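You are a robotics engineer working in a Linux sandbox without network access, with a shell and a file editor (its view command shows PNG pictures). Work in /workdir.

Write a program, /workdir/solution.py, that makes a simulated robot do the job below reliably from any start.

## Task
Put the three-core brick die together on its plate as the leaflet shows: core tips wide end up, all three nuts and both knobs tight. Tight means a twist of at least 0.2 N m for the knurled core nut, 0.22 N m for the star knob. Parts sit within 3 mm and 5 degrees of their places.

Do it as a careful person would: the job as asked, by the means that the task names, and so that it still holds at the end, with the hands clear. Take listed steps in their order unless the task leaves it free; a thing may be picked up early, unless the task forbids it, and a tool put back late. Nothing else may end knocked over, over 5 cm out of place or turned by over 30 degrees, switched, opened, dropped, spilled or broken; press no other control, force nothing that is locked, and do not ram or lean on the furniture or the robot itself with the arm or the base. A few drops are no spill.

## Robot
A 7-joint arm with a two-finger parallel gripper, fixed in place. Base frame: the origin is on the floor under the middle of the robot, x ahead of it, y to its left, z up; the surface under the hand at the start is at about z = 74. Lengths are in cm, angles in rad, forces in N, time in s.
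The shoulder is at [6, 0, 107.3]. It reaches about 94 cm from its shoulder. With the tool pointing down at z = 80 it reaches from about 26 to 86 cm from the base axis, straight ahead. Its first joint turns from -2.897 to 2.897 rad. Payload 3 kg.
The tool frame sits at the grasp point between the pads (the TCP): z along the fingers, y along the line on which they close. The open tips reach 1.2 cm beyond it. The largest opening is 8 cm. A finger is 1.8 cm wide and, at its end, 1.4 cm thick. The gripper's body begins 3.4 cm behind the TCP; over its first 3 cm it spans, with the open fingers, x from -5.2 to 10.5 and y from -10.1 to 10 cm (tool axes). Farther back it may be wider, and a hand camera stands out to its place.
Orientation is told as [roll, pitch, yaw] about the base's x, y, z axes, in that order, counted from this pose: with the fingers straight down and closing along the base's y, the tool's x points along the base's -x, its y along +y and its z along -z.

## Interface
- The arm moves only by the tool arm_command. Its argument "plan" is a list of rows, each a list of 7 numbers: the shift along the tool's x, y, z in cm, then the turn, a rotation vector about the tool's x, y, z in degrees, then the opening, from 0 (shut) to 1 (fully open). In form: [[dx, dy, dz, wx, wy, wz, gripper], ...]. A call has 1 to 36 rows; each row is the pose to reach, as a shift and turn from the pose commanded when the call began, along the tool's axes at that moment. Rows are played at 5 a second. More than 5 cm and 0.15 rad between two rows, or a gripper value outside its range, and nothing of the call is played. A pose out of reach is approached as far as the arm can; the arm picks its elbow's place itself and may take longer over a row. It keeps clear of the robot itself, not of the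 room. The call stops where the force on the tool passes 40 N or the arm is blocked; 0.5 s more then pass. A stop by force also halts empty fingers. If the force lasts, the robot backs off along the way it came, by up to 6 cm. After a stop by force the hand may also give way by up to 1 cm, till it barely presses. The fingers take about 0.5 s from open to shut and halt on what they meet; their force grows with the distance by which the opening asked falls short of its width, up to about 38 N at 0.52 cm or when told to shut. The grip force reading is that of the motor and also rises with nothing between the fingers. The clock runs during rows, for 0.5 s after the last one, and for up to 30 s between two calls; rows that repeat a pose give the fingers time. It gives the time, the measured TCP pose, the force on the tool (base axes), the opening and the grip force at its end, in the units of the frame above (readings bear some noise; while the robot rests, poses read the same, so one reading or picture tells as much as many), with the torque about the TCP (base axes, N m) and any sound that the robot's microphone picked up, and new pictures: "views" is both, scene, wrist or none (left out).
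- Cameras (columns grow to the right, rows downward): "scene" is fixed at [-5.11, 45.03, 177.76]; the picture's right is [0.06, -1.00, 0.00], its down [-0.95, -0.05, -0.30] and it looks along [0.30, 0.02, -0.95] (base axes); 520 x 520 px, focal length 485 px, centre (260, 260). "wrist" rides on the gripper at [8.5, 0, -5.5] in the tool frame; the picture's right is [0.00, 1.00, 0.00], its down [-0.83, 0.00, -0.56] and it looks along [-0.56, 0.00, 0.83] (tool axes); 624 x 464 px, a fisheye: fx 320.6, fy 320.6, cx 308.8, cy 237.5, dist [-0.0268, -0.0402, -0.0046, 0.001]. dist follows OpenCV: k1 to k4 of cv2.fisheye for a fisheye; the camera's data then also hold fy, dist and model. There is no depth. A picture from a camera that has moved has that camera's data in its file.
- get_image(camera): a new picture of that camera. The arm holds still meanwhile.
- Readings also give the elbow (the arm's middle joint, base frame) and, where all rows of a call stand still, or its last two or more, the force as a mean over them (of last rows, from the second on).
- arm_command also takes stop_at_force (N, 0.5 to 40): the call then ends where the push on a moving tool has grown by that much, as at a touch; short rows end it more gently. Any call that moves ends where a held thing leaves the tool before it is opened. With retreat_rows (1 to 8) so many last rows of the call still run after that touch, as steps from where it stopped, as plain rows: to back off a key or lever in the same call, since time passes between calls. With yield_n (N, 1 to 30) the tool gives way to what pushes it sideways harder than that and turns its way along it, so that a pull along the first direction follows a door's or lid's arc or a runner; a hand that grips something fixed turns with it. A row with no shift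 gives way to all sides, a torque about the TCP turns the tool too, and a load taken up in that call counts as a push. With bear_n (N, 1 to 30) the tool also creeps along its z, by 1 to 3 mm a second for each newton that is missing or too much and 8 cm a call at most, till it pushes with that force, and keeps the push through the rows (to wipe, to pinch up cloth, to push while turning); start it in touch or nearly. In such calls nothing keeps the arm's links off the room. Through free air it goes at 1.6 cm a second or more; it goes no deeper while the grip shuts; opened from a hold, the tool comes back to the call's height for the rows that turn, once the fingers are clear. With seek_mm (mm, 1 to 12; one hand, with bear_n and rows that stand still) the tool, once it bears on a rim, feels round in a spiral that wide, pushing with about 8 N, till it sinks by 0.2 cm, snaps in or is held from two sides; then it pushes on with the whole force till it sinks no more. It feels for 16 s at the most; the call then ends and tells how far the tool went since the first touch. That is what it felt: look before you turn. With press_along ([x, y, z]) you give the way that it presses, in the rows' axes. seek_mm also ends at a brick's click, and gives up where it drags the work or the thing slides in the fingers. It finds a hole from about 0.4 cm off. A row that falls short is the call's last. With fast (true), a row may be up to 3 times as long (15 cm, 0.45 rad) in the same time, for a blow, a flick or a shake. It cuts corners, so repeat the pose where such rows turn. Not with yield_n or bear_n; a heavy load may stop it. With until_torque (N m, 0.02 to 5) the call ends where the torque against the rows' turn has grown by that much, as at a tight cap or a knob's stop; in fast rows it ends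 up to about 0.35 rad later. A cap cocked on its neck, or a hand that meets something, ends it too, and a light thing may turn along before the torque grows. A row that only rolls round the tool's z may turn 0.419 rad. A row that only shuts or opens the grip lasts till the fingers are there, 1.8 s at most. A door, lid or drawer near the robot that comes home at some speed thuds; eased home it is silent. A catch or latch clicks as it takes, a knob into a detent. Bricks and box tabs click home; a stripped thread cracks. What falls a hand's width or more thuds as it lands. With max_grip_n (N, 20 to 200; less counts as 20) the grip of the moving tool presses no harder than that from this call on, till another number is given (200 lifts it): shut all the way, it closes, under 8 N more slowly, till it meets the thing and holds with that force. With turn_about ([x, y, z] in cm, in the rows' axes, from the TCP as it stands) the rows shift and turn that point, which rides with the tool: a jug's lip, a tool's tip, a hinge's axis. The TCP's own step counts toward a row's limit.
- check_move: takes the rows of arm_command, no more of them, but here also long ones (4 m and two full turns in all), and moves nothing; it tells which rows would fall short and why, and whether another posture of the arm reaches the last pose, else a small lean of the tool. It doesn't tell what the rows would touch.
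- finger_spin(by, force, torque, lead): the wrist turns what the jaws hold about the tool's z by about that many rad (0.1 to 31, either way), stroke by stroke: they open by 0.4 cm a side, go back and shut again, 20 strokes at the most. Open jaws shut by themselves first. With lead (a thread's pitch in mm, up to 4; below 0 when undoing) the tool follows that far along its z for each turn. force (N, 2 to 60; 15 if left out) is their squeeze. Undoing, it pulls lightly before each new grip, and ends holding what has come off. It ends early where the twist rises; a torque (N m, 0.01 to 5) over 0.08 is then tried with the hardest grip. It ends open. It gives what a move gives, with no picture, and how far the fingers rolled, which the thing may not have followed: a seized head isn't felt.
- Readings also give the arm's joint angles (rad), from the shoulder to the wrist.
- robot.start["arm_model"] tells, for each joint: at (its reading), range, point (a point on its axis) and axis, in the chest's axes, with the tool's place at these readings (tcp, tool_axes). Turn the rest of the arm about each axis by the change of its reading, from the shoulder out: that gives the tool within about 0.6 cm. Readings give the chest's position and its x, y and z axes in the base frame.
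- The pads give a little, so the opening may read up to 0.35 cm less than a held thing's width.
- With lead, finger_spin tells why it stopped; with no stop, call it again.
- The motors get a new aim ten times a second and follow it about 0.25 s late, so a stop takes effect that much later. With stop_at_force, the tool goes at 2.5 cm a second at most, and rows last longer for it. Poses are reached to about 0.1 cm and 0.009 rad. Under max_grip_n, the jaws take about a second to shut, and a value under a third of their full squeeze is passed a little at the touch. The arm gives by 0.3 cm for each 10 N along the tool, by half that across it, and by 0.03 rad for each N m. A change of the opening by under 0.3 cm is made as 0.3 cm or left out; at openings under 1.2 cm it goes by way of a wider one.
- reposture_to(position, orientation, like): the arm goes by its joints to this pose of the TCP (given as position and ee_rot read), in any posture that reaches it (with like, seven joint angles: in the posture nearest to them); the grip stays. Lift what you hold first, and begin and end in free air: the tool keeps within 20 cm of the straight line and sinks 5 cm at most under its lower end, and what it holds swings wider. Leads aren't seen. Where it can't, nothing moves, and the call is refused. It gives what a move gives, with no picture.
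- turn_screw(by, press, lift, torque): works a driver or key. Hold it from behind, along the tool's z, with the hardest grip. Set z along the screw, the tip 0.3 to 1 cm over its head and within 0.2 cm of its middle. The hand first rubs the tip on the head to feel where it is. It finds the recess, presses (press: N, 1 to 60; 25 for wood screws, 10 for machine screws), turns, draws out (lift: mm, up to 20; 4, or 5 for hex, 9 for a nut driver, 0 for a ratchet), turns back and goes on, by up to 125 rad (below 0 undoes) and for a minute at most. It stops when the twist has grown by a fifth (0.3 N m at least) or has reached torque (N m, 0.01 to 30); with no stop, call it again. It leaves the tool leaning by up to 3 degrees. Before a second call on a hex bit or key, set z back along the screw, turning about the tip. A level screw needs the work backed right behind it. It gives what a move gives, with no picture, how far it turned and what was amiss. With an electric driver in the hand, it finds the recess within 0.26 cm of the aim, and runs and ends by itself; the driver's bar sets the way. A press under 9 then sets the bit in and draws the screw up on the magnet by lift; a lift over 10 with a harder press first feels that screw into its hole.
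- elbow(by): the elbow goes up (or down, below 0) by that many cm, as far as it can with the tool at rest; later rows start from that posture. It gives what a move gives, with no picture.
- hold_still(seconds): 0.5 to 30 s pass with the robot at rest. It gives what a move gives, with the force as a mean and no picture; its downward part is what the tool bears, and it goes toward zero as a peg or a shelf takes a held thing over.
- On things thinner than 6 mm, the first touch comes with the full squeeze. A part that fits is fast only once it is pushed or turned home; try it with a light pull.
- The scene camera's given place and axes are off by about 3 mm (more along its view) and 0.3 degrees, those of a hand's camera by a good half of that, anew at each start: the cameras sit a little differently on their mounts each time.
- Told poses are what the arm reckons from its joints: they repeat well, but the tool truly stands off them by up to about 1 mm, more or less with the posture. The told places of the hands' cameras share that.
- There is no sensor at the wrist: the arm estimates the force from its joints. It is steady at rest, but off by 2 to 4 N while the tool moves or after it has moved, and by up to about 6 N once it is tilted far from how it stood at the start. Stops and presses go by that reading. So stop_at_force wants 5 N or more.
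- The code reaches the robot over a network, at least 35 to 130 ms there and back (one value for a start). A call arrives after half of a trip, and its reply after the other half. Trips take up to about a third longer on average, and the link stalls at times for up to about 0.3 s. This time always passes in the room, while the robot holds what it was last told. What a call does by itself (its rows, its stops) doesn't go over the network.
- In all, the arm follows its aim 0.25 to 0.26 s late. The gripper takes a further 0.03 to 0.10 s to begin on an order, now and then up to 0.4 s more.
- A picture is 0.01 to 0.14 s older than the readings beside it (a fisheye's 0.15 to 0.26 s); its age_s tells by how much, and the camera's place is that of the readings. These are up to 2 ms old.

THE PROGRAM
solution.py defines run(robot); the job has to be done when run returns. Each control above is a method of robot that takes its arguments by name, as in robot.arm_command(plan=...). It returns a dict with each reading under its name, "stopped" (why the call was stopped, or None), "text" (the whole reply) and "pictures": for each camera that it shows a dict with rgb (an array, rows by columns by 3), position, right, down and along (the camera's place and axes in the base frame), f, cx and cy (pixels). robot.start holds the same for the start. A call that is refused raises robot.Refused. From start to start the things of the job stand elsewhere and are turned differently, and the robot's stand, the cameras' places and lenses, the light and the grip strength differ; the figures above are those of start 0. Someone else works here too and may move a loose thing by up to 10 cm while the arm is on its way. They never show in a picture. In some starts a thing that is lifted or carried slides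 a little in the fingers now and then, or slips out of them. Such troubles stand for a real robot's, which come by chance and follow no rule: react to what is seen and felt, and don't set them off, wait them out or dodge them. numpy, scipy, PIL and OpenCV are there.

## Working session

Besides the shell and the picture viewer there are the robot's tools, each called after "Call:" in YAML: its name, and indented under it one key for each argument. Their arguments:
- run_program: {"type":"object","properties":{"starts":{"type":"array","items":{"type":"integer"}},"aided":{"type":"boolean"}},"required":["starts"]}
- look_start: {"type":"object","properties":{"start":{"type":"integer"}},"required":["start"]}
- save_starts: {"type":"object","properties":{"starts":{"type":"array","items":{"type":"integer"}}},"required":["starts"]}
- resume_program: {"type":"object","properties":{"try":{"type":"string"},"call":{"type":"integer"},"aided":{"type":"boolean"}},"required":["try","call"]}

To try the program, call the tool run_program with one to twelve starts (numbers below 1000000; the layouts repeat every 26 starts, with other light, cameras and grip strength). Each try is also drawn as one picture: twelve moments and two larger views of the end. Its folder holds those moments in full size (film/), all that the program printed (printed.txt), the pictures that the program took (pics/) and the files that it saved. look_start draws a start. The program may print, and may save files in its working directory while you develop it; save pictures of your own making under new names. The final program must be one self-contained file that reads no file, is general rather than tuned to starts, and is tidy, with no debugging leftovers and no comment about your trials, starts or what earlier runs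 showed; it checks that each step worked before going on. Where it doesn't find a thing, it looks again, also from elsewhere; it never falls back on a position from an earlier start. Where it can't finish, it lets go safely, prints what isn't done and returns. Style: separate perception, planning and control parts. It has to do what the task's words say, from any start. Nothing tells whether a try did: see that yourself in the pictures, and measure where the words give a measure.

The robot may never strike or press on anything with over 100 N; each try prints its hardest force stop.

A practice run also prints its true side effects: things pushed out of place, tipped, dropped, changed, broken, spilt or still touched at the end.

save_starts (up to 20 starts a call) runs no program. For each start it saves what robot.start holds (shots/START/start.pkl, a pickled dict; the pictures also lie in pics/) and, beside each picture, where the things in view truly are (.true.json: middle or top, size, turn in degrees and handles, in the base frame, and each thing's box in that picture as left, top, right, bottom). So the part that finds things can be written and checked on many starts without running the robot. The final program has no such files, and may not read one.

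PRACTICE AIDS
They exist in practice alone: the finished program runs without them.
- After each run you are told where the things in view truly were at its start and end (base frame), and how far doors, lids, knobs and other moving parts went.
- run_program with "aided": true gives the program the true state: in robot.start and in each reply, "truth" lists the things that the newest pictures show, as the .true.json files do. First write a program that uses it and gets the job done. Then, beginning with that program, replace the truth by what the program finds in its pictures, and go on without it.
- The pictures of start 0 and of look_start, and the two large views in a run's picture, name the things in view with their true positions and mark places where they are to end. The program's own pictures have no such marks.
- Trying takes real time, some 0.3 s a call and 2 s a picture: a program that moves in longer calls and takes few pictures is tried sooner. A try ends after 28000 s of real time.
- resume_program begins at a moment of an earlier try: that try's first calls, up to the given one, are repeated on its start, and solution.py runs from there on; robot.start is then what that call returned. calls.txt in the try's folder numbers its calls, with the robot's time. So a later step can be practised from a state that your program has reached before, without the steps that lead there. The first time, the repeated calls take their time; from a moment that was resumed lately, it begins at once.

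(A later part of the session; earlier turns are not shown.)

Call:
run_program:
  starts: [65,50,47,45,33,51,48,46,49,26,29,31]
  aided: true

```text
start 65: the program ran to its end; ended at 1822 s after 461 calls; force stops 0; side effects: none; picture: runs/029_start65/film.png
truly, at the start (base frame, cm): core bridge middle [25.5, 38.5, 77.1], turned -44.0 degrees; core sleeve middle [67.8, 26.4, 74.9], turned 3.0 degrees; core tip middle [39.2, 24.2, 75.1], turned -25.0 degrees; core sleeve middle [45.2, 22.1, 74.9], turned 21.0 degrees; core tip middle [54.1, 41.1, 75.1], turned -70.0 degrees; core sleeve middle [63.8, 19.1, 74.9], turned 14.0 degrees; core tip middle [49.4, 30.3, 75.1], turned 58.0 degrees; short liner middle [6.4, 68.0, 75.5], turned -36.0 degrees; short liner middle [17.3, 79.9, 75.5], turned -15.0 degrees; short liner middle [11.5, 74.8, 75.5], turned -38.0 degrees; short liner middle [46.6, 55.8, 75.5], turned 112.0 degrees; long liner middle [-0.6, 57.3, 75.5], turned -44.0 degrees; clamp bar middle [3.2, 46.4, 74.5], turned 130.0 degrees; long liner middle [-0.4, 68.4, 75.5], turned -44.0 degrees; clamp bar middle [19.6, 38.5, 74.5], turned -45.0 degrees; knurled core nut middle [40.8, 11.1, 74.6], turned 101.0 degrees
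truly, at the end (base frame, cm): core bridge middle [30.9, 52.1, 78.0], turned -45.0 degrees; core sleeve middle [36.0, 47.0, 77.0], turned -6.0 degrees; core tip middle [25.8, 57.2, 79.0], turned -30.0 degrees; core sleeve middle [25.8, 57.3, 77.0], turned 19.0 degrees; core tip middle [36.0, 47.0, 79.0], turned -62.0 degrees; core sleeve middle [30.9, 52.1, 77.0], turned 28.0 degrees; core tip middle [30.8, 52.1, 79.0], turned 64.0 degrees; short liner middle [30.8, 42.5, 77.7], turned -45.0 degrees; short liner middle [40.5, 52.2, 77.7], turned -45.0 degrees; short liner middle [21.3, 52.0, 77.7], turned -45.0 degrees; short liner middle [31.1, 61.7, 77.7], turned 135.0 degrees; long liner middle [40.5, 42.6, 77.7], turned -135.0 degrees; clamp bar middle [26.0, 47.3, 79.7], turned 135.0 degrees; long liner middle [21.3, 61.8, 77.7], turned -135.0 degrees; clamp bar middle [35.7, 57.0, 79.7], turned -45.0 degrees; knurled core nut middle [25.8, 57.2, 80.8], turned 99.0 degrees
Trying again at the short liner: the part slipped out of the fingers.
   slipped at 1203.0 [17.37 79.81 80.4 ] plate frame [-29.17  10.01   6.42]
The die is assembled, with its nuts and knobs tight.

start 50: the program ran to its end; ended at 1742 s after 471 calls; force stops 1, the hardest at 40 N; side effects: none; picture: runs/029_start50/film.png
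truly, at the start (base frame, cm): core bridge middle [24.8, 40.6, 77.1], turned -46.0 degrees; core sleeve middle [39.2, 16.5, 74.9], turned -106.0 degrees; core tip middle [36.1, 26.1, 75.1], turned -60.0 degrees; core sleeve middle [47.2, 55.3, 74.9], turned 28.0 degrees; core tip middle [54.8, 30.8, 75.1], turned -41.0 degrees; core sleeve middle [69.9, 38.9, 74.9], turned 77.0 degrees; core tip middle [50.6, 25.9, 75.1], turned -56.0 degrees; short liner middle [11.6, 69.1, 75.5], turned -69.0 degrees; short liner middle [28.6, 78.1, 75.5], turned 58.0 degrees; short liner middle [18.6, 81.6, 75.5], turned -109.0 degrees; short liner middle [37.8, 63.3, 75.5], turned 147.0 degrees; long liner middle [1.2, 61.1, 75.5], turned -31.0 degrees; clamp bar middle [26.1, 19.9, 74.5], turned -44.0 degrees; long liner middle [-3.4, 58.1, 75.5], turned -47.0 degrees; clamp bar middle [16.1, 39.8, 74.5], turned -46.0 degrees; knurled core nut middle [44.1, 21.9, 74.6], turned 117.0 degrees
truly, at the end (base frame, cm): core bridge middle [34.4, 48.5, 78.0], turned -45.0 degrees; core tip middle [29.3, 53.6, 79.0], turned -75.0 degrees; core tip middle [39.5, 43.4, 79.0], turned -54.0 degrees; core tip middle [34.4, 48.5, 79.0], turned -56.0 degrees; short liner middle [24.9, 48.4, 77.7], turned -45.0 degrees; short liner middle [34.3, 38.9, 77.7], turned 135.0 degrees; short liner middle [34.7, 58.2, 77.7], turned -45.0 degrees; short liner middle [44.1, 48.7, 77.7], turned 135.0 degrees; long liner middle [24.9, 58.2, 77.7], turned -135.0 degrees; clamp bar middle [39.3, 53.4, 79.7], turned -45.0 degrees; long liner middle [44.1, 38.9, 77.7], turned -135.0 degrees; clamp bar middle [29.5, 43.7, 79.7], turned -45.0 degrees; knurled core nut middle [29.3, 53.6, 80.8], turned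 95.0 degrees; knurled core nut middle [34.4, 48.5, 80.8], turned -110.0 degrees; knurled core nut middle [39.5, 43.4, 80.8], turned -33.0 degrees; star knob middle [29.6, 43.7, 81.0], turned 33.0 degrees
Trying again at the core sleeve: the core sleeve is not between the fingers.
Trying again at the star knob: the star knob is not down on its seat.
The die is assembled, with its nuts and knobs tight.

start 47: the program ran to its end; ended at 1649 s after 420 calls; force stops 0; side effects: none; picture: runs/029_start47/film.png
truly, at the start (base frame, cm): core bridge middle [25.7, 39.3, 77.1], turned -44.0 degrees; core sleeve middle [39.0, 26.8, 74.9], turned -142.0 degrees; core tip middle [48.1, 12.4, 75.1], turned -23.0 degrees; core sleeve middle [73.0, 25.6, 74.9], turned 23.0 degrees; core tip middle [49.0, 21.2, 75.1], turned -14.0 degrees; core sleeve middle [68.8, 36.6, 74.9], turned -150.0 degrees; core tip middle [56.3, 23.9, 75.1], turned -61.0 degrees; short liner middle [15.4, 61.3, 75.5], turned -28.0 degrees; short liner middle [36.7, 65.8, 75.5], turned -25.0 degrees; short liner middle [28.3, 74.7, 75.5], turned -173.0 degrees; short liner middle [50.6, 51.6, 75.5], turned 117.0 degrees; long liner middle [1.8, 50.7, 75.5], turned -50.0 degrees; clamp bar middle [19.2, 30.2, 74.5], turned -44.0 degrees; long liner middle [6.2, 57.6, 75.5], turned -45.0 degrees; clamp bar middle [21.9, 33.2, 74.5], turned -43.0 degrees; knurled core nut middle [57.3, 30.8, 74.6], turned -62.0 degrees
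truly, at the end (base frame, cm): core bridge middle [37.9, 45.1, 78.0], turned -45.0 degrees; core tip middle [32.8, 50.2, 79.0], turned -24.0 degrees; core tip middle [37.9, 45.1, 79.0], turned -30.0 degrees; core tip middle [43.0, 40.0, 79.0], turned -61.0 degrees; short liner middle [38.2, 54.6, 77.7], turned -45.0 degrees; short liner middle [37.8, 35.4, 77.7], turned -45.0 degrees; short liner middle [47.5, 45.2, 77.7], turned 135.0 degrees; short liner middle [28.4, 44.8, 77.7], turned 135.0 degrees; long liner middle [28.3, 54.6, 77.7], turned -135.0 degrees; clamp bar middle [33.1, 40.1, 79.7], turned -45.0 degrees; long liner middle [47.5, 35.4, 77.7], turned -135.0 degrees; clamp bar middle [42.8, 49.9, 79.7], turned -45.0 degrees; knurled core nut middle [32.9, 50.2, 80.8], turned -85.0 degrees; knurled core nut middle [43.0, 40.0, 80.8], turned -38.0 degrees; knurled core nut middle [37.9, 45.1, 80.8], turned -27.0 degrees; star knob middle [33.1, 40.2, 81.0], turned -89.0 degrees
Trying again at the core sleeve: the core sleeve is not between the fingers.
The die is assembled, with its nuts and knobs tight.

start 45: the program ran to its end; ended at 1690 s after 441 calls; force stops 0; side effects: none; picture: runs/029_start45/film.png
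truly, at the start (base frame, cm): core bridge middle [38.4, -19.5, 77.1], turned -136.0 degrees; core sleeve middle [17.9, -47.0, 74.9], turned -118.0 degrees; core tip middle [18.1, -39.9, 75.1], turned -32.0 degrees; core sleeve middle [41.5, -67.8, 74.9], turned -96.0 degrees; core tip middle [24.5, -53.1, 75.1], turned -150.0 degrees; core sleeve middle [25.2, -45.4, 74.9], turned -85.0 degrees; core tip middle [32.6, -61.2, 75.1], turned -10.0 degrees; short liner middle [61.2, -6.0, 75.5], turned -144.0 degrees; short liner middle [63.4, -11.1, 75.5], turned -143.0 degrees; short liner middle [75.7, -17.1, 75.5], turned 29.0 degrees; short liner middle [66.8, -28.3, 75.5], turned 48.0 degrees; long liner middle [49.4, 4.7, 75.5], turned -164.0 degrees; clamp bar middle [15.3, -26.8, 74.5], turned 43.0 degrees; long liner middle [59.0, 0.4, 75.5], turned 39.0 degrees; clamp bar middle [32.8, -18.2, 74.5], turned -135.0 degrees; knurled core nut middle [17.2, -52.3, 74.6], turned -144.0 degrees
truly, at the end (base frame, cm): core bridge middle [45.0, -30.9, 78.0], turned -135.0 degrees; core tip middle [50.1, -25.9, 79.0], turned -35.0 degrees; core tip middle [45.0, -30.9, 79.0], turned -154.0 degrees; core tip middle [39.9, -36.0, 79.0], turned -12.0 degrees; short liner middle [44.9, -21.4, 77.7], turned -135.0 degrees; short liner middle [35.4, -30.8, 77.7], turned -135.0 degrees; short liner middle [45.2, -40.6, 77.7], turned 45.0 degrees; short liner middle [54.6, -31.1, 77.7], turned 45.0 degrees; long liner middle [35.5, -40.6, 77.7], turned 135.0 degrees; clamp bar middle [49.8, -35.8, 79.7], turned 45.0 degrees; long liner middle [54.6, -21.3, 77.7], turned -45.0 degrees; clamp bar middle [40.1, -26.1, 79.7], turned -135.0 degrees; knurled core nut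 middle [50.1, -25.9, 80.8], turned 155.0 degrees; knurled core nut middle [45.0, -30.9, 80.8], turned -177.0 degrees; knurled core nut middle [39.9, -36.0, 80.8], turned -133.0 degrees; star knob middle [40.1, -26.0, 81.0], turned -22.0 degrees
The die is assembled, with its nuts and knobs tight.

start 33: the program ran to its end; ended at 1764 s after 455 calls; force stops 0; side effects: none; picture: runs/029_start33/film.png
truly, at the start (base frame, cm): core bridge middle [29.9, 40.5, 77.1], turned -45.0 degrees; core sleeve middle [60.3, 38.6, 74.9], turned -103.0 degrees; core tip middle [54.8, 23.6, 75.1], turned 98.0 degrees; core sleeve middle [66.1, 25.9, 74.9], turned -59.0 degrees; core tip middle [68.0, 35.7, 75.1], turned -73.0 degrees; core sleeve middle [59.5, 53.0, 74.9], turned -125.0 degrees; core tip middle [75.5, 41.8, 75.1], turned -22.0 degrees; short liner middle [27.2, 64.7, 75.5], turned -142.0 degrees; short liner middle [18.4, 77.8, 75.5], turned -139.0 degrees; short liner middle [41.0, 68.8, 75.5], turned 158.0 degrees; short liner middle [26.8, 77.0, 75.5], turned -131.0 degrees; long liner middle [3.2, 59.4, 75.5], turned 158.0 degrees; clamp bar middle [24.5, 30.4, 74.5], turned -45.0 degrees; long liner middle [12.0, 60.4, 75.5], turned -41.0 degrees; clamp bar middle [26.6, 36.3, 74.5], turned -39.0 degrees; knurled core nut middle [46.7, 16.9, 74.6], turned 159.0 degrees
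truly, at the end (base frame, cm): core bridge middle [41.5, 48.6, 78.0], turned -45.0 degrees; core tip middle [36.4, 53.6, 79.0], turned 94.0 degrees; core tip middle [41.5, 48.5, 79.0], turned -77.0 degrees; core tip middle [46.6, 43.5, 79.0], turned -6.0 degrees; short liner middle [41.7, 58.2, 77.7], turned -45.0 degrees; short liner middle [41.3, 39.0, 77.7], turned 135.0 degrees; short liner middle [32.0, 48.4, 77.7], turned -45.0 degrees; short liner middle [51.1, 48.7, 77.7], turned -45.0 degrees; long liner middle [31.9, 58.2, 77.7], turned 45.0 degrees; clamp bar middle [36.6, 43.7, 79.7], turned -45.0 degrees; long liner middle [51.1, 38.9, 77.7], turned -135.0 degrees; clamp bar middle [46.3, 53.5, 79.7], turned -45.0 degrees; knurled core nut middle [36.4, 53.7, 80.8], turned 122.0 degrees; knurled core nut middle [41.5, 48.6, 80.8], turned -87.0 degrees; knurled core nut middle [46.6, 43.4, 80.8], turned -128.0 degrees; star knob middle [46.4, 53.5, 81.0], turned 136.0 degrees
The die is assembled, with its nuts and knobs tight.

start 51: the program ran to its end; ended at 1831 s after 455 calls; force stops 0; side effects: none; picture: runs/029_start51/film.png
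truly, at the start (base frame, cm): core bridge middle [26.9, 37.8, 77.1], turned -40.0 degrees; core sleeve middle [47.8, 61.2, 74.9], turned -141.0 degrees; core tip middle [44.0, 18.6, 75.1], turned -33.0 degrees; core sleeve middle [49.8, 57.4, 74.9], turned -117.0 degrees; core tip middle [57.9, 27.6, 75.1], turned -71.0 degrees; core sleeve middle [47.1, 12.7, 74.9], turned -162.0 degrees; core tip middle [66.8, 40.6, 75.1], turned -97.0 degrees; short liner middle [4.8, 46.2, 75.5], turned -38.0 degrees; short liner middle [16.2, 65.6, 75.5], turned 143.0 degrees; short liner middle [21.0, 67.0, 75.5], turned -44.0 degrees; short liner middle [27.0, 80.5, 75.5], turned -114.0 degrees; long liner middle [5.2, 58.1, 75.5], turned -49.0 degrees; clamp bar middle [24.1, 27.3, 74.5], turned -45.0 degrees; long liner middle [36.8, 69.7, 75.5], turned 134.0 degrees; clamp bar middle [25.3, 32.4, 74.5], turned -43.0 degrees; knurled core nut middle [62.6, 19.7, 74.6], turned 4.0 degrees
truly, at the end (base frame, cm): core bridge middle [38.0, 45.0, 78.0], turned -45.0 degrees; core tip middle [32.9, 50.2, 79.0], turned -36.0 degrees; core tip middle [37.9, 45.0, 79.0], turned -80.0 degrees; core tip middle [43.0, 40.0, 79.0], turned -87.0 degrees; short liner middle [28.4, 44.9, 77.7], turned -45.0 degrees; short liner middle [37.8, 35.4, 77.7], turned 135.0 degrees; short liner middle [38.2, 54.6, 77.7], turned -45.0 degrees; short liner middle [47.5, 45.2, 77.7], turned -45.0 degrees; long liner middle [28.4, 54.7, 77.7], turned -135.0 degrees; clamp bar middle [33.1, 40.2, 79.7], turned -45.0 degrees; long liner middle [47.6, 35.4, 77.7], turned 45.0 degrees; clamp bar middle [42.8, 49.9, 79.7], turned -45.0 degrees; knurled core nut middle [38.0, 45.0, 80.8], turned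 -28.0 degrees; knurled core nut middle [32.9, 50.2, 80.8], turned 145.0 degrees; knurled core nut middle [43.0, 39.9, 80.8], turned 160.0 degrees; star knob middle [42.8, 49.9, 81.0], turned 4.0 degrees
The die is assembled, with its nuts and knobs tight.

start 48: the program ran to its end; ended at 1547 s after 416 calls; force stops 0; side effects: none; picture: runs/029_start48/film.png
truly, at the start (base frame, cm): core bridge middle [38.0, 34.1, 77.1], turned -49.0 degrees; core sleeve middle [52.3, 58.6, 74.9], turned -57.0 degrees; core tip middle [61.9, 13.7, 75.1], turned 112.0 degrees; core sleeve middle [73.4, 12.4, 74.9], turned 91.0 degrees; core tip middle [66.2, 20.2, 75.1], turned -76.0 degrees; core sleeve middle [54.2, 53.8, 74.9], turned -160.0 degrees; core tip middle [63.3, 33.9, 75.1], turned -57.0 degrees; short liner middle [22.8, 59.2, 75.5], turned 119.0 degrees; short liner middle [14.8, 52.2, 75.5], turned -45.0 degrees; short liner middle [29.8, 69.1, 75.5], turned 4.0 degrees; short liner middle [34.7, 83.3, 75.5], turned 117.0 degrees; long liner middle [3.7, 54.3, 75.5], turned 153.0 degrees; clamp bar middle [29.0, 28.8, 74.5], turned -52.0 degrees; long liner middle [18.3, 54.0, 75.5], turned -45.0 degrees; clamp bar middle [32.5, 32.5, 74.5], turned -45.0 degrees; knurled core nut middle [68.8, 8.2, 74.6], turned -110.0 degrees
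truly, at the end (base frame, cm): core bridge middle [45.0, 45.0, 78.0], turned -45.0 degrees; core tip middle [39.9, 50.2, 79.0], turned 109.0 degrees; core tip middle [45.1, 45.0, 79.0], turned -79.0 degrees; core tip middle [50.1, 39.9, 79.0], turned 16.0 degrees; short liner middle [35.5, 44.8, 77.7], turned 135.0 degrees; short liner middle [45.2, 54.6, 77.7], turned -45.0 degrees; short liner middle [44.9, 35.4, 77.7], turned -45.0 degrees; short liner middle [54.6, 45.2, 77.7], turned 135.0 degrees; long liner middle [54.6, 35.4, 77.7], turned 45.0 degrees; clamp bar middle [40.2, 40.2, 79.7], turned -45.0 degrees; long liner middle [35.4, 54.7, 77.7], turned -135.0 degrees; clamp bar middle [49.9, 49.9, 79.7], turned -45.0 degrees; knurled core nut middle [40.0, 50.2, 80.8], turned -132.0 degrees; knurled core nut middle [45.0, 45.0, 80.8], turned -61.0 degrees; knurled core nut middle [50.1, 39.9, 80.8], turned -177.0 degrees; star knob middle [42.2, 51.8, 74.8], turned -13.0 degrees
Trying again at the star knob: the part is no longer between the fingers.
   slipped at 1489.8 [49.83 49.91 82.39] plate frame [-0.06  6.82  8.41]
Stopped: no star knob was found that can be gripped. Not mounted: star knob.

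start 46: the program ran to its end; ended at 1777 s after 454 calls; force stops 1, the hardest at 40 N; side effects: none; picture: runs/029_start46/film.png
truly, at the start (base frame, cm): core bridge middle [55.0, 49.0, 77.1], turned -44.0 degrees; core sleeve middle [79.1, 38.8, 74.9], turned -170.0 degrees; core tip middle [47.5, 18.0, 75.1], turned -162.0 degrees; core sleeve middle [42.8, 21.9, 74.9], turned -32.0 degrees; core tip middle [53.6, 15.4, 75.1], turned -115.0 degrees; core sleeve middle [31.1, 33.9, 74.9], turned 140.0 degrees; core tip middle [52.3, 23.8, 75.1], turned -67.0 degrees; short liner middle [10.5, 59.5, 75.5], turned -39.0 degrees; short liner middle [14.0, 62.9, 75.5], turned -46.0 degrees; short liner middle [17.2, 70.2, 75.5], turned -43.0 degrees; short liner middle [21.4, 74.5, 75.5], turned 115.0 degrees; long liner middle [1.9, 54.4, 75.5], turned 131.0 degrees; clamp bar middle [22.1, 29.1, 74.5], turned -45.0 degrees; long liner middle [10.3, 52.9, 75.5], turned -50.0 degrees; clamp bar middle [27.5, 30.2, 74.5], turned -41.0 degrees; knurled core nut middle [71.2, 9.6, 74.6], turned 154.0 degrees
truly, at the end (base frame, cm): core bridge middle [38.0, 45.1, 78.0], turned -45.0 degrees; core tip middle [32.9, 50.1, 79.0], turned -160.0 degrees; core tip middle [37.9, 45.0, 79.0], turned -90.0 degrees; core tip middle [43.1, 39.9, 79.0], turned -69.0 degrees; short liner middle [47.6, 45.2, 77.7], turned -45.0 degrees; short liner middle [38.2, 54.6, 77.7], turned -45.0 degrees; short liner middle [37.9, 35.4, 77.7], turned -45.0 degrees; short liner middle [28.4, 44.9, 77.7], turned 135.0 degrees; long liner middle [28.4, 54.7, 77.7], turned 45.0 degrees; clamp bar middle [33.1, 40.2, 79.7], turned -45.0 degrees; long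 liner middle [47.7, 35.4, 77.7], turned -135.0 degrees; clamp bar middle [42.9, 50.0, 79.7], turned -45.0 degrees; knurled core nut middle [38.0, 45.1, 80.8], turned 134.0 degrees; knurled core nut middle [32.9, 50.2, 80.8], turned -63.0 degrees; knurled core nut middle [43.0, 39.9, 80.8], turned -35.0 degrees; star knob middle [42.9, 49.9, 81.0], turned -171.0 degrees
Trying again at the core sleeve: the part slipped out of the fingers.
   slipped at 172.2 [79.14 38.79 79.61] plate frame [33.44 24.82  5.6 ]
Trying again at the short liner: the part slipped out of the fingers.
   slipped at 1057.2 [21.38 74.46 80.27] plate frame [-32.56   8.94   6.28]
The die is assembled, with its nuts and knobs tight.

start 49: the program ran to its end; ended at 1686 s after 462 calls; force stops 0; side effects: none; picture: runs/029_start49/film.png
truly, at the start (base frame, cm): core bridge middle [48.4, 30.5, 77.1], turned -45.0 degrees; core sleeve middle [56.7, 16.3, 74.9], turned -19.0 degrees; core tip middle [62.7, 22.5, 75.1], turned 145.0 degrees; core sleeve middle [70.6, 33.2, 74.9], turned 170.0 degrees; core tip middle [74.5, 24.0, 75.1], turned -30.0 degrees; core sleeve middle [51.2, 17.9, 74.9], turned 62.0 degrees; core tip middle [71.0, 46.6, 75.1], turned -72.0 degrees; short liner middle [27.3, 62.9, 75.5], turned -46.0 degrees; short liner middle [23.2, 77.2, 75.5], turned -161.0 degrees; short liner middle [34.5, 63.8, 75.5], turned 140.0 degrees; short liner middle [46.0, 78.0, 75.5], turned 70.0 degrees; long liner middle [17.6, 51.0, 75.5], turned 99.0 degrees; clamp bar middle [32.0, 31.4, 74.5], turned -48.0 degrees; long liner middle [24.8, 55.2, 75.5], turned -44.0 degrees; clamp bar middle [39.4, 31.1, 74.5], turned -41.0 degrees; knurled core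 nut middle [72.4, 15.6, 74.6], turned 152.0 degrees
truly, at the end (base frame, cm): core bridge middle [52.1, 45.0, 78.0], turned -45.0 degrees; core tip middle [47.0, 50.1, 79.0], turned 21.0 degrees; core tip middle [52.1, 44.9, 79.0], turned -29.0 degrees; core tip middle [57.1, 39.9, 79.0], turned -44.0 degrees; short liner middle [52.0, 35.4, 77.7], turned -45.0 degrees; short liner middle [42.5, 44.9, 77.7], turned 135.0 degrees; short liner middle [52.3, 54.6, 77.7], turned 135.0 degrees; short liner middle [61.7, 45.2, 77.7], turned 135.0 degrees; long liner middle [61.7, 35.4, 77.7], turned 45.0 degrees; clamp bar middle [47.2, 40.2, 79.7], turned -45.0 degrees; long liner middle [42.5, 54.7, 77.7], turned -135.0 degrees; clamp bar middle [57.0, 49.9, 79.7], turned -45.0 degrees; knurled core nut middle [47.0, 50.1, 80.8], turned 119.0 degrees; knurled core nut middle [52.1, 45.0, 80.8], turned 114.0 degrees; knurled core nut middle [57.2, 39.9, 80.8], turned -71.0 degrees; star knob middle [47.2, 40.2, 81.0], turned 64.0 degrees
Trying again at the core sleeve: the core sleeve is not between the fingers.
Trying again at the core nut: the core nut is not down on its seat.
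The die is assembled, with its nuts and knobs tight.

start 26: the program ran to its end; ended at 1700 s after 437 calls; force stops 0; side effects: none; picture: runs/029_start26/film.png
truly, at the start (base frame, cm): core bridge middle [29.5, 43.1, 77.1], turned -46.0 degrees; core sleeve middle [59.0, 27.5, 74.9], turned 134.0 degrees; core tip middle [56.0, 37.8, 75.1], turned 156.0 degrees; core sleeve middle [58.6, 54.0, 74.9], turned 96.0 degrees; core tip middle [52.7, 26.4, 75.1], turned -63.0 degrees; core sleeve middle [70.3, 37.6, 74.9], turned -25.0 degrees; core tip middle [62.2, 44.3, 75.1], turned 128.0 degrees; short liner middle [14.1, 64.2, 75.5], turned -34.0 degrees; short liner middle [21.1, 71.0, 75.5], turned -37.0 degrees; short liner middle [22.7, 82.2, 75.5], turned -112.0 degrees; short liner middle [42.9, 65.6, 75.5], turned -31.0 degrees; long liner middle [6.6, 60.8, 75.5], turned -56.0 degrees; clamp bar middle [20.3, 36.1, 74.5], turned -46.0 degrees; long liner middle [-1.2, 59.2, 75.5], turned 145.0 degrees; clamp bar middle [23.5, 41.1, 74.5], turned -36.0 degrees; knurled core nut middle [40.8, 27.3, 74.6], turned 109.0 degrees
truly, at the end (base frame, cm): core bridge middle [37.9, 52.1, 78.0], turned -45.0 degrees; core tip middle [37.9, 52.1, 79.0], turned 154.0 degrees; core tip middle [32.9, 57.3, 79.0], turned -65.0 degrees; core tip middle [43.0, 47.0, 79.0], turned 127.0 degrees; short liner middle [37.7, 42.5, 77.7], turned -45.0 degrees; short liner middle [38.1, 61.7, 77.7], turned -45.0 degrees; short liner middle [47.5, 52.2, 77.7], turned -45.0 degrees; short liner middle [28.4, 52.0, 77.7], turned 135.0 degrees; long liner middle [47.5, 42.5, 77.7], turned -135.0 degrees; clamp bar middle [33.1, 47.3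, 79.7], turned -45.0 degrees; long liner middle [28.3, 61.8, 77.7], turned 45.0 degrees; clamp bar middle [42.9, 57.0, 79.7], turned -45.0 degrees; knurled core nut middle [32.9, 57.3, 80.8], turned 87.0 degrees; knurled core nut middle [37.9, 52.1, 80.8], turned 143.0 degrees; knurled core nut middle [43.0, 47.0, 80.8], turned -39.0 degrees; star knob middle [33.1, 47.2, 81.0], turned 137.0 degrees
Trying again at the core sleeve: the core sleeve is not between the fingers.
The die is assembled, with its nuts and knobs tight.

start 29: the program ran to its end; ended at 2036 s after 525 calls; force stops 0; side effects: none; picture: runs/029_start29/film.png
truly, at the start (base frame, cm): core bridge middle [33.4, 45.2, 77.1], turned -47.0 degrees; core sleeve middle [67.6, 52.8, 74.9], turned 3.0 degrees; core tip middle [56.2, 19.1, 75.1], turned 140.0 degrees; core sleeve middle [40.2, 21.3, 74.9], turned 139.0 degrees; core tip middle [57.3, 36.0, 75.1], turned 33.0 degrees; core sleeve middle [63.0, 45.2, 74.9], turned -92.0 degrees; core tip middle [76.8, 50.5, 75.1], turned 153.0 degrees; short liner middle [15.2, 72.4, 75.5], turned -47.0 degrees; short liner middle [20.6, 74.0, 75.5], turned -47.0 degrees; short liner middle [21.0, 80.5, 75.5], turned -49.0 degrees; short liner middle [26.1, 85.5, 75.5], turned 150.0 degrees; long liner middle [9.2, 61.3, 75.5], turned -62.0 degrees; clamp bar middle [9.2, 52.5, 74.5], turned -45.0 degrees; long liner middle [12.0, 69.4, 75.5], turned -44.0 degrees; clamp bar middle [27.2, 44.1, 74.5], turned -40.0 degrees; knurled core nut middle [39.1, 27.9, 74.6], turned 102.0 degrees
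truly, at the end (base frame, cm): core bridge middle [41.5, 55.6, 78.0], turned -45.0 degrees; core tip middle [36.4, 60.8, 79.0], turned 137.0 degrees; core tip middle [41.5, 55.6, 79.0], turned 44.0 degrees; core tip middle [46.6, 50.5, 79.0], turned -24.0 degrees; short liner middle [31.9, 55.5, 77.7], turned -45.0 degrees; short liner middle [41.4, 46.1, 77.7], turned -45.0 degrees; short liner middle [41.7, 65.2, 77.7], turned -45.0 degrees; short liner middle [51.1, 55.8, 77.7], turned 135.0 degrees; long liner middle [31.9, 65.3, 77.7], turned -135.0 degrees; clamp bar middle [36.6, 50.8, 79.7], turned -45.0 degrees; long liner middle [51.2, 46.0, 77.7], turned -135.0 degrees; clamp bar middle [46.5, 60.5, 79.7], turned -45.0 degrees; knurled core nut middle [36.4, 60.8, 80.8], turned 65.0 degrees; knurled core nut middle [41.5, 55.6, 80.8], turned -109.0 degrees; knurled core nut middle [46.6, 50.5, 80.8], turned -177.0 degrees; star knob middle [46.4, 60.5, 81.0], turned -83.0 degrees
Trying again at the core tip: the arm did not get to its goal.
Trying again at the core tip: the core tip was not where it had been seen.
The die is assembled, with its nuts and knobs tight.

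start 31: the program ran to its end; ended at 2142 s after 495 calls; force stops 0; side effects: none; picture: runs/029_start31/film.png
truly, at the start (base frame, cm): core bridge middle [25.8, 46.4, 77.1], turned -46.0 degrees; core sleeve middle [54.3, 54.2, 74.9], turned -26.0 degrees; core tip middle [54.1, 36.9, 75.1], turned -59.0 degrees; core sleeve middle [59.9, 28.4, 74.9], turned 59.0 degrees; core tip middle [54.6, 24.1, 75.1], turned -79.0 degrees; core sleeve middle [62.4, 31.9, 74.9], turned 149.0 degrees; core tip middle [60.3, 44.6, 75.1], turned -54.0 degrees; short liner middle [18.8, 67.8, 75.5], turned 134.0 degrees; short liner middle [28.2, 82.9, 75.5], turned 133.0 degrees; short liner middle [40.6, 70.6, 75.5], turned 135.0 degrees; short liner middle [21.1, 77.2, 75.5], turned -62.0 degrees; long liner middle [8.9, 61.5, 75.5], turned -162.0 degrees; clamp bar middle [17.4, 39.2, 74.5], turned 140.0 degrees; long liner middle [6.5, 73.8, 75.5], turned -130.0 degrees; clamp bar middle [24.2, 40.5, 74.5], turned -44.0 degrees; knurled core nut middle [47.0, 30.3, 74.6], turned -137.0 degrees
truly, at the end (base frame, cm): core bridge middle [38.0, 52.1, 78.0], turned -45.0 degrees; core tip middle [43.1, 46.9, 79.0], turned -96.0 degrees; core tip middle [33.0, 57.2, 79.0], turned -110.0 degrees; core tip middle [38.0, 52.1, 79.0], turned -59.0 degrees; short liner middle [37.9, 42.5, 77.7], turned 135.0 degrees; short liner middle [47.6, 52.2, 77.7], turned 135.0 degrees; short liner middle [28.4, 52.0, 77.7], turned 135.0 degrees; short liner middle [38.2, 61.7, 77.7], turned -45.0 degrees; long liner middle [28.4, 61.7, 77.7], turned 45.0 degrees; clamp bar middle [33.1, 47.2, 79.7], turned 135.0 degrees; long liner middle [47.7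, 42.5, 77.7], turned -135.0 degrees; clamp bar middle [42.9, 57.0, 79.7], turned -45.0 degrees; knurled core nut middle [33.0, 57.2, 80.8], turned 168.0 degrees; knurled core nut middle [43.1, 46.9, 80.8], turned 94.0 degrees; knurled core nut middle [38.0, 52.1, 80.8], turned 132.0 degrees; star knob middle [33.1, 47.2, 81.0], turned -164.0 degrees
The die is assembled, with its nuts and knobs tight.
```

```bash
cd /workdir; dev/lg.sh 029_start65 029_start50 029_start47 029_start45 029_start33 029_start51 029_start48 029_start46 029_start49 029_start26 029_start29 029_start31 | awk '/^==/ || /!|PUSH|ASIDE|F40|SLID| S |MOVED|nut|knob| f[0-9-]/' | cut -c1-330
```

```text
== 029_start65
 S S S S S S S
sleeve t173: SLID(0.24>0.83 [-7 0 48 -0 29 -0]) d0.05 s0.67
sleeve t213: d3.31 f-0.15 s0.80
tip t259: d1.47 f-0.10 s0.79
tip t311: d1.50 f-0.06 s0.74
tip t362: d3.16 f0.01 s0.70
nut t397: d0.03 sp18 tw.3@1.20F sp18 tw.3@1.19F sp0T tw.45@1.20F tw.3@0.32T tw.45@1.20F s0.82
nut t628: d0.03 sp18 tw.3@1.20F sp18 tw.3@1.13T tw.45@1.19F tw.3@0.21T tw.45@1.20F s0.86
nut t844: d-0.01 sp18 tw.3@1.19F sp18 tw.3@1.05T tw.45@1.19F tw.3@0.06T tw.45@1.20F s0.89
shortL t1052: G(rest0,1) ASIDE0 ASIDE0 d-0.01 s1.00
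shortL t1189: G(rest0,1) ASIDE0 !the part slipped out of the fingers SLIP G(rest0,1) ASIDE0 SLID(0.72>0.86 [-2 2 -5 2 -9 1]) ASIDE0 d0.01 s1.00
clamp bar t1370: PUSH d0.01 s0.96
star knob t1417: SLID(0.64>0.74 [-11 1 3 -1 -5 20]) d-0.06 sp18 tw.3@1.20F sp18 tw.3@0.83T tw.45@0.23T tw.45@0.31T s0.92
star knob t1618: SLID(0.65>0.78 [-7 1 4 1 20 -17]) d-0.03 sp18 tw.3@1.20F sp18 tw.3@1.02T tw.45@0.26T tw.45@0.26T s0.97
== 029_start50
 S S S
sleeve t128: !the core sleeve is not between the fingers d0.05 s0.86
nut t298: d0.01 sp18 tw.3@0.84T tw.45@1.20F tw.3@1.20F sp17T tw.45@0.29T tw.45@0.33T s0.74
nut t507: d0.01 sp18 tw.3@0.59T tw.45@1.20F tw.3@1.20F sp17T tw.45@0.11T tw.45@0.15T s0.84
nut t715: d0.06 sp18 tw.3@0.76T tw.45@1.20F tw.3@1.20F sp17T tw.45@0.24T tw.45@0.17T s0.94
shortL t924: SLID(0.67>0.79 [-1 -0 -6 2 2 -1]) d-0.01 s0.98
shortL t997: G(rest0,1) ASIDE0 ASIDE0 d-0.04 s1.00
shortL t1055: PUSH d-0.00 s0.95
clamp bar t1208: PUSH PUSH PUSH d-0.05 s0.94
star knob t1287: d-0.02 sp18 tw.3@0.64T tw.45@1.20F tw.3@1.20T tw.45@1.20F s0.94 s0.97 s0.88 !the star knob is not down on its seat sp16T tw.45@0.27T tw.45@0.04T s0.97
star knob t1531: SLID(0.35>0.66 [-12 -1 -2 1 38 -4]) F40 d0.22 f0.07 sp18 tw.3@1.19F sp18 tw.3@0.81T tw.45@0.63T tw.45@0.01T s1.00
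== 029_start47
 S S S S S S S S
sleeve t153: !the core sleeve is not between the fingers d0.10 s0.75
nut t364: d0.03 sp18 tw.3@1.19F sp18 tw.3@1.13T tw.45@0.24T tw.45@0.26T s0.67
nut t560: d0.01 sp18 tw.3@1.20F sp18 tw.3@0.67T tw.45@0.14T tw.45@0.15T s0.84
nut t752: d0.07 sp18 tw.3@1.20F sp18 tw.3@0.67T tw.45@0.20T tw.45@0.19T s0.87
shortL t977: ASIDE0 ASIDE0 d-0.09 s0.95
longL t1140: SLID(0.62>0.76 [-2 2 -2 3 7 3]) d0.01 s0.93
clamp bar t1177: d1.91 f0.02 s0.90
star knob t1243: d0.04 sp18 tw.3@1.20F sp18 tw.3@0.58T tw.45@0.18T tw.45@0.18T s0.99
star knob t1443: d-0.01 sp18 tw.3@1.20F sp18 tw.3@0.70T tw.45@0.19T tw.45@0.06T s0.93
== 029_start45
 S S
sleeve t123: d3.27 f0.04 s0.86
sleeve t164: G(rest0,1) ASIDE0 ASIDE0 d3.22 f0.00 s0.84
tip t303: d1.45 f0.04 s0.75
nut t339: d0.03 sp18 tw.3@1.20F sp18 tw.3@0.76T tw.45@0.14T tw.45@0.22T s0.84
nut t532: d0.02 sp18 tw.3@1.20F sp18 tw.3@0.73T tw.45@0.09T tw.45@0.10T s0.88
nut t723: d0.01 sp18 tw.3@1.20F sp18 tw.3@0.08T tw.45@0.77T tw.45@0.19T s0.95
shortL t918: G(rest0,1) ASIDE0 ASIDE0 d-0.02 s0.95
clamp bar t1162: PUSH PUSH d0.01 s0.99
clamp bar t1226: G(rest0,1) PUSH d-0.01 s0.98
star knob t1282: d-0.00 sp18 tw.3@0.45T tw.45@1.20F tw.3@1.19F sp17T tw.45@0.54T tw.45@0.02T s0.99
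star knob t1490: d-0.05 sp18 tw.3@1.20F sp18 tw.3@0.66T tw.45@0.19T tw.45@0.11T s0.96
== 029_start33
 S S S
sleeve t94: d3.21 f-0.03 s0.74
sleeve t170: d3.28 f-0.03 s0.79
tip t274: G(rest0,1) ASIDE0 ASIDE0 d1.47 f-0.04 s0.74
nut t334: d-0.02 sp18 tw.3@1.20F sp18 tw.3@1.19F sp0T tw.45@1.20F tw.3@1.20F sp0T tw.45@1.20F tw.3@0.26T tw.45@1.20F s0.73
nut t593: d-0.01 sp18 tw.3@1.20F sp18 tw.3@1.03T tw.45@1.19F tw.3@1.19F sp1T tw.45@1.19F tw.3@0.12T tw.45@1.19F s0.96
nut t843: d-0.07 sp18 tw.3@1.20F sp18 tw.3@0.56T tw.45@1.20F tw.3@0.17T tw.45@1.20F s0.93
shortL t1054: G(rest0,1) ASIDE0 SLID(0.46>0.94 [-11 1 -4 -1 2 1]) ASIDE0 ASIDE0 d-0.03 s1.00
clamp bar t1306: SLID(0.77>1.00 [-1 2 -9 -3 -1 2]) d-0.05 s0.98
star knob t1361: SLID(0.77>0.91 [-14 1 7 -2 -10 -13]) d-0.11 sp18 tw.3@1.19F sp18 tw.3@0.87T tw.45@0.35T tw.45@0.43T s1.00
star knob t1559: d-0.04 sp18 tw.3@1.20F sp18 tw.3@0.90T tw.45@0.38T tw.45@0.40T s0.95
== 029_start51
 S S S S S
sleeve t184: G(rest0,1) ASIDE0 ASIDE0 d0.08 s0.80
nut t337: d0.06 sp18 tw.3@1.20F sp18 tw.3@0.93T tw.45@1.19F tw.3@0.38T tw.45@1.19F s0.80
nut t558: d0.07 sp18 tw.3@1.20F sp18 tw.3@1.18T tw.45@0.15T tw.45@1.19F s0.82
nut t764: d-0.00 sp18 tw.3@1.20F sp18 tw.3@0.70T tw.45@1.20F tw.3@1.20F sp0T tw.45@1.19F tw.3@1.20F sp12 tw.3@0.39T tw.45@1.19F tw.3@0.41T tw.45@1.19F s0.86
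shortL t1223: G(rest0,1) ASIDE0 ASIDE0 d-0.03 s1.00
clamp bar t1351: SLID(0.78>0.94 [-3 1 -5 -1 1 -1]) d0.01 s0.89
clamp bar t1379: PUSH d0.02 s0.95
star knob t1428: d-0.00 sp18 tw.3@1.20F sp18 tw.3@0.58T tw.45@0.13T tw.45@0.15T s0.99
star knob t1630: SLID(0.74>0.84 [-13 0 1 -2 -7 -13]) d0.00 sp18 tw.3@1.20F sp18 tw.3@0.92T tw.45@0.62T tw.45@0.11T s0.99
== 029_start48
 S S S
tip t227: d1.52 f0.10 s0.71
nut t294: d0.06 sp18 tw.3@1.20F sp18 tw.3@1.19F sp0T tw.45@0.39T tw.45@1.19F s0.83
nut t515: d-0.02 sp18 tw.3@1.20F sp18 tw.3@1.00T tw.45@0.11T tw.45@0.67T s0.93
nut t712: d0.01 sp18 tw.3@1.20F sp18 tw.3@0.73T tw.45@0.36T tw.45@1.19F s0.88
shortL t977: G(rest0,1) ASIDE0 SLID(0.13>0.73 [-0 -0 41 -3 -5 -0]) ASIDE0 d0.01 s0.93
shortL t1040: G(rest0,1) ASIDE0 SLID(0.60>0.75 [-12 -2 1 4 -2 -1]) ASIDE0 d0.00 s0.99
longL t1099: SLID(0.62>0.76 [-3 -1 3 1 15 -0]) d-0.02 s0.95
longL t1129: SLID(0.61>0.77 [-4 -1 4 -0 16 -0]) d-0.05 s0.95
clamp bar t1199: PUSH SLID(0.83>0.98 [-5 -0 -2 0 -0 -0]) d-0.01 s0.99
star knob t1246: d-0.01 sp18 tw.3@1.20F sp18 tw.3@0.35T tw.45@0.24T tw.45@0.28T s0.96
star knob t1443: SLID(0.76>0.86 [-14 -1 7 2 -11 9]) d0.12 sp2 !the part is no longer between the fingers SLIP s0.25 s0.08 s0.17 S S S
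== 029_start46
 S S S
sleeve t156: G(rest0,1) ASIDE0 !the part slipped out of the fingers SLIP G(rest0,1) ASIDE0 ASIDE0 d0.10 s0.79
tip t235: d1.46 f0.01 s0.72
tip t277: d1.44 f-0.12 s0.75
nut t360: d0.01 sp18 tw.3@1.20F sp18 tw.3@0.98T tw.45@1.20F tw.3@0.40T tw.45@1.19F s0.88
nut t579: SLID(0.09>0.76 [2 3 -11 -1 3 0]) d0.03 sp18 tw.3@0.80T tw.45@1.20F tw.3@1.20F sp17 tw.3@1.20F sp0T tw.45@0.12T tw.45@1.19F s0.80
nut t834: d-0.01 sp18 tw.3@1.20F sp18 tw.3@0.47T tw.45@1.19F tw.3@0.13T tw.45@1.19F s0.93
shortL t1041: !the part slipped out of the fingers SLIP d-0.03 s0.94
shortL t1102: SLID(0.24>0.85 [-2 4 26 0 -3 3]) d-0.07 s0.97
shortL t1142: SLID(0.47>0.77 [-2 4 22 1 -4 1]) d0.00 s0.95
longL t1253: d2.58 F40 f-0.01 s0.86
clamp bar t1320: PUSH SLID(0.84>1.00 [-7 4 4 -3 -7 2]) d-0.02 s0.99
star knob t1367: d0.02 sp18 tw.3@1.20F sp18 tw.3@0.63T tw.45@0.11T tw.45@0.12T s1.00
star knob t1565: d-0.00 sp18 tw.3@1.20F sp18 tw.3@0.85T tw.45@0.36T tw.45@1.19F s0.93
== 029_start49
 S S S
sleeve t165: !the core sleeve is not between the fingers SLID(0.07>0.94 [-5 -1 -11 -1 2 0]) d0.06 s0.90
tip t273: G(rest0,1) ASIDE0 ASIDE0 d0.12 s0.70
nut t326: d-0.02 sp18 tw.3@1.20F sp18 tw.3@0.95T tw.45@0.11T tw.45@0.16T s0.87
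nut t522: d0.07 sp18 tw.3@1.20F sp18 tw.3@0.79T tw.45@0.10T tw.45@0.14T s0.91
nut t717: G(rest0,1) ASIDE0 ASIDE0 d-0.00 sp18 tw.3@0.14T tw.45@1.20F tw.3@0.13T tw.45@1.20F s0.86 s0.78 s0.78 !the core nut is not down on its seat sp17 tw.3@0.02T tw.45@1.19F tw.3@0.06T tw.45@0.10T s0.92
shortL t1096: G(rest0,1) ASIDE0 ASIDE0 d-0.04 s0.97
star knob t1282: d-0.01 sp18 tw.3@1.20F sp18 tw.3@0.29T tw.45@0.39T tw.45@0.01T s0.97
star knob t1481: d0.01 sp18 tw.3@1.20F sp18 tw.3@1.06T tw.45@0.13T tw.45@0.15T s0.93
== 029_start26
 S S S
sleeve t170: G(rest0,1) !the core sleeve is not between the fingers G(rest0,1) ASIDE0 ASIDE0 d0.05 s0.80
nut t331: d0.05 sp18 tw.3@1.20F sp18 tw.3@1.20F sp0T tw.45@1.19F tw.3@0.01T tw.45@0.99T s0.81
nut t554: d-0.00 sp18 tw.3@1.20F sp18 tw.3@1.19F sp0T tw.45@0.92T tw.45@0.42T s0.74
nut t774: d-0.01 sp18 tw.3@1.20F sp18 tw.3@0.72T tw.45@0.27T tw.45@1.20F s0.96
shortL t1076: G(rest0,1) ASIDE0 SLID(0.67>0.78 [-8 -0 4 2 2 -1]) ASIDE0 d-0.04 s1.00
clamp bar t1237: PUSH d0.02 s0.98
star knob t1285: SLID(0.62>0.76 [-15 -1 7 -0 -11 9]) d-0.12 sp18 tw.3@1.19F sp18 tw.3@0.21T tw.45@0.65T tw.45@0.05T s0.97
star knob t1484: d0.02 sp18 tw.3@1.19F sp18 tw.3@1.19F sp0T tw.45@0.51T tw.45@0.01T s0.97
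== 029_start29
 S S S
sleeve t162: G(rest0,1) ASIDE0 ASIDE0 d0.10 s0.77
tip t286: G(rest0,1) G(rest0,1) !the arm did not get to its goal S G(rest0,1) S G(rest0,1) S G(rest0,1) S G(rest0,1) S G(rest0,1) S G(rest0,1) S G(rest0,1) S G(rest0,1) !the core tip was not where it had been seen S S G(rest2,1) MOVED G(rest2,1) MOVED G(rest0,1) S G(rest0,1) S G(rest0,1) S G(rest0,1) ASIDE0 ASIDE0 d1.51 f-0.03 s
nut t623: d0.00 sp17 tw.3@1.20F sp18 tw.3@1.20F sp1T tw.45@1.20F tw.3@0.26T tw.45@1.20F s0.67
nut t852: d0.08 sp18 tw.3@1.19F sp18 tw.3@1.20F sp0T tw.45@1.19F tw.3@0.03T tw.45@1.19F s0.87
nut t1078: d0.01 sp18 tw.3@1.20F sp18 tw.3@1.03T tw.45@1.19F tw.3@0.05T tw.45@1.19F s0.90
shortL t1358: G(rest0,1) ASIDE0 ASIDE0 d0.00 s1.00
shortL t1417: G(rest0,1) ASIDE0 SLID(0.24>0.87 [-1 2 45 -4 -8 0]) ASIDE0 d0.00 s1.00
clamp bar t1578: PUSH d-0.02 s0.97
star knob t1625: d0.01 sp18 tw.3@1.20F sp18 tw.3@0.81T tw.45@0.45T tw.45@0.55T s0.97
star knob t1827: d-0.03 sp18 tw.3@1.20F sp18 tw.3@1.20F sp0T tw.45@0.09T tw.45@0.08T s1.00
== 029_start31
 S S S
nut t286: d0.06 sp18 tw.3@1.20F sp18 tw.3@1.19F sp13 tw.3@0.04T tw.45@1.19F tw.3@1.10T tw.45@1.19F s0.68
nut t577: d0.04 sp18 tw.3@1.20F sp18 tw.3@0.76T tw.45@1.19F tw.3@1.20F sp5 tw.3@0.51T tw.45@1.19F tw.3@0.06T tw.45@1.19F s0.84
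nut t885: d-0.04 sp18 tw.3@1.20F sp18 tw.3@0.72T tw.45@1.20F tw.3@1.19F sp9 tw.3@0.49T tw.45@1.20F tw.3@1.20F sp15 tw.3@1.19F sp14 tw.3@0.09T tw.45@0.61T tw.45@0.12T s0.87
shortL t1350: G(rest0,1) ASIDE0 ASIDE0 SLID(0.75>0.89 [4 0 -1 -2 -3 1]) ASIDE0 d0.02 s1.00
shortL t1494: G(rest0,1) ASIDE0 ASIDE0 d-0.01 s1.00
longL t1551: SLID(0.50>0.72 [-1 1 -8 1 10 1]) d-0.07 s0.92
longL t1583: d2.62 f0.04 s0.87
clamp bar t1654: MOVED PUSH d0.00 s1.00
star knob t1706: d-0.06 sp18 tw.3@1.20F sp18 tw.3@0.43T tw.45@1.19F tw.3@0.01T tw.45@0.02T s0.96
star knob t1919: SLID(0.74>0.87 [-12 1 6 2 -23 -2]) d-0.05 sp18 tw.3@1.20F sp18 tw.3@1.19F sp0T tw.45@0.38T tw.45@1.20F s1.00
```

```bash
cd /workdir; tail -42 runs/029_start48/log.txt | cut -c1-170 | head -24; echo; grep -n -B8 -A4 "40 N" runs/029_start50/log.txt runs/029_start46/log.txt | cut -d- -f3- | cut -c1-170; for s in 50 47 49 26; do grep -B6 -A9 "not between" runs/029_start$s/log.txt | grep -v "(v" | cut -c1-150; echo; done
```

```text
      spin 1338.7 18.151 7 [40.16, 40.15, 82.1] [0.004, -0.016, -1.583] 5.17 None
      twist 0.3 1.20 31.8 False
      spin 1417.1 18.151 7 [40.24, 40.12, 81.77] [0.0, -0.004, -1.583] 5.17 None
      twist 0.3 0.35 32.0 True
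      twist 0.45 0.24 32.1 True
      twist 0.45 0.28 29.5 True
      (v092)
      plate 0.83 1626 [-2 2 3 -2 2 -1]
      sits 0.96 76 [-2 -1 -3 1 -1 77]
star knob [0.  6.9] t 1443.6
   Grip [54.91 19.33 74.79] rest 0 r 53 turn 0.52 [0. 0.] open 5.6 regrips 0 cost 0.1
      (v093)
      seen (1.0, 0, array([0.01, 0.02, 0.  ]))
      (v094)
      at part 0.86 0.80 [-2 -2 6 -0 0 -0]
      width 3.36 3.4
      (v095)
      in hand star knob firm 0.76 [-1 -0 -1 0 1 3]
      SLID 0.76>0.86 [-14 -1 7 2 -11 9]
      plate 0.75 1015 [0 -0 1 -0 -0 -1]
      down 0.12 [-1.7, -3.0, 9.2] [-0.02  0.04  0.92]
      stopped: ut on nothing [49.83, 49.91, 82.39] [1.0, 0.0, -0.2] 0.0
      spin 1489.8 2.269 2 [49.83, 49.91, 82.39] [0.009, 0.012, 1.737] 0.0 the grip shut on nothing
SETBACK the part is no longer between the fingers

      seen (1.09, 0, array([ 0.02,  0.01, -0.  ]))
      (v105)
      at part 0.86 0.73 [-1 -2 5 -0 0 1]
      width 3.29 3.4
      (v106)
      in hand star knob firm 0.35 [-1 0 -1 -0 -0 22]
      SLID 0.35>0.66 [-12 -1 -2 1 38 -4]
      plate 0.73 1023 [2 -3 4 1 0 -1]
3.5] 3.27
      down 0.22 [-1.5, 1.7, -2.3] [-0.    0.08  1.02]
      stopped: row 3: it sank and bears again, or is held from two sides; the c [39.32, 53.38, 82.64] [-1.6, 1.3, -1.4] 3.27
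      felt 0.07 [-1.6, 1.3, -1.4] [0.01 0.06 0.87]
      spin 1632.8 17.802 7 [39.32, 53.37, 82.28] [0.039, 0.028, -1.311] 5.08 None

      (v080)
      at part 0.81 0.72 [0 0 1 0 0 -1]
      width 1.79 1.8
      (v081)
      in hand long liner firm 0.66 [2 2 -0 0 0 0]
      plate 0.75 957 [8 3 2 0 0 -0]
      stopped: row 9: the force on the tool changed by as much as was asked; th [47.65, 35.49, 81.5] [-0.3, -0.1, -5.5] 1.79
      down 2.58 [2.4, 2.0, -8.1] [0.09 0.01 2.58]
6.4] 1.79
      felt -0.01 [0.1, -0.7, -6.4] [ 0.17 -0.03 -0.01]
      (v082)
      plate 0.68 1311 [8 4 -1 -0 -1 -1]
      sits 0.86 88 [6 -5 -1 1 -0 1]
core sleeve [0. 0.] t 128.1
   Grip [69.95 38.87 74.9 ] rest 0 r 75 turn 0.79 [0. 0.] open 4.0 regrips 0 cost 0.4
      seen (1.06, 0, array([-0.05,  0.05, -0.01]))
      at part 0.48 0.00 [1 3 -5 -0 0 -0]
SETBACK the core sleeve is not between the fingers
   Grip [73.95 31.64 74.89] rest 0 r 75 turn 0.79 [0. 0.] open 4.0 regrips 0 cost 0.2
      seen (1.08, 0, array([ 0.02,  0.06, -0.  ]))
      at part 0.94 0.91 [-0 -2 5 0 0 -0]
      width 1.68 1.8
      in hand core sleeve firm 0.83 [-1 -1 -2 0 0 -0]

core sleeve [-7.2  0. ] t 153.7
   Grip [68.77 36.54 74.9 ] rest 0 r 73 turn 0.26 [0. 0.] open 4.0 regrips 0 cost 0.0
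      seen (1.06, 0, array([-0.02,  0.06, -0.  ]))
      at part 0.48 0.00 [1 1 -3 0 -0 -0]
SETBACK the core sleeve is not between the fingers
   Grip [73.05 25.59 74.89] rest 0 r 72 turn 0.26 [0. 0.] open 4.0 regrips 0 cost 0.1
      seen (1.06, 0, array([-0.04,  0.04, -0.  ]))
      at part 0.96 0.96 [-2 -2 7 -0 -0 0]
      width 1.66 1.8
      in hand core sleeve firm 0.96 [-1 1 -2 0 0 0]

core sleeve [7.2 0. ] t 165.2
   Grip [70.62 33.15 74.9 ] rest 0 r 73 turn 0.79 [0. 0.] open 4.0 regrips 0 cost 0.3
      seen (1.1, 0, array([ 0.05,  0.08, -0.  ]))
      at part 0.50 0.00 [1 2 -3 0 0 -0]
SETBACK the core sleeve is not between the fingers
   Grip [73.24 37.6  74.89] rest 0 r 77 turn 1.57 [0. 0.] open 4.0 regrips 0 cost 0.5
      seen (1.08, 0, array([-0.05,  0.02, -0.  ]))
      at part 0.97 0.97 [0 -1 2 0 0 0]
      width 1.7 1.8
      in hand core sleeve firm 0.07 [-0 -0 -0 0 -0 0]

core sleeve [7.2 0. ] t 170.5
   Grip [58.65 54.01 74.9 ] rest 0 r 75 turn 0.52 [-0.3  0. ] open 4.0 regrips 1 cost 12.5
      seen (1.03, 0, array([ 0.05, -0.07, -0.01]))
      at part 0.52 0.12 [1 1 -1 -0 0 -0]
SETBACK the core sleeve is not between the fingers
   Grip [66.61 51.81 74.89] rest 0 r 80 turn 0.52 [-0.15  0.  ] open 4.0 regrips 1 cost 11.7
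      seen (1.06, 0, array([-0.  ,  0.02, -0.01]))
      at part 0.88 0.80 [-1 -2 5 0 0 -0]
      width 1.67 1.8
   aside [56.58 49.83 74.9 ] rest 0 turn 0.00 [-0.15  0.  ] Landing(lean=np.float64(-0.15), height=np.float64(1.9408192371459494), regrips=np.int64(0)
```

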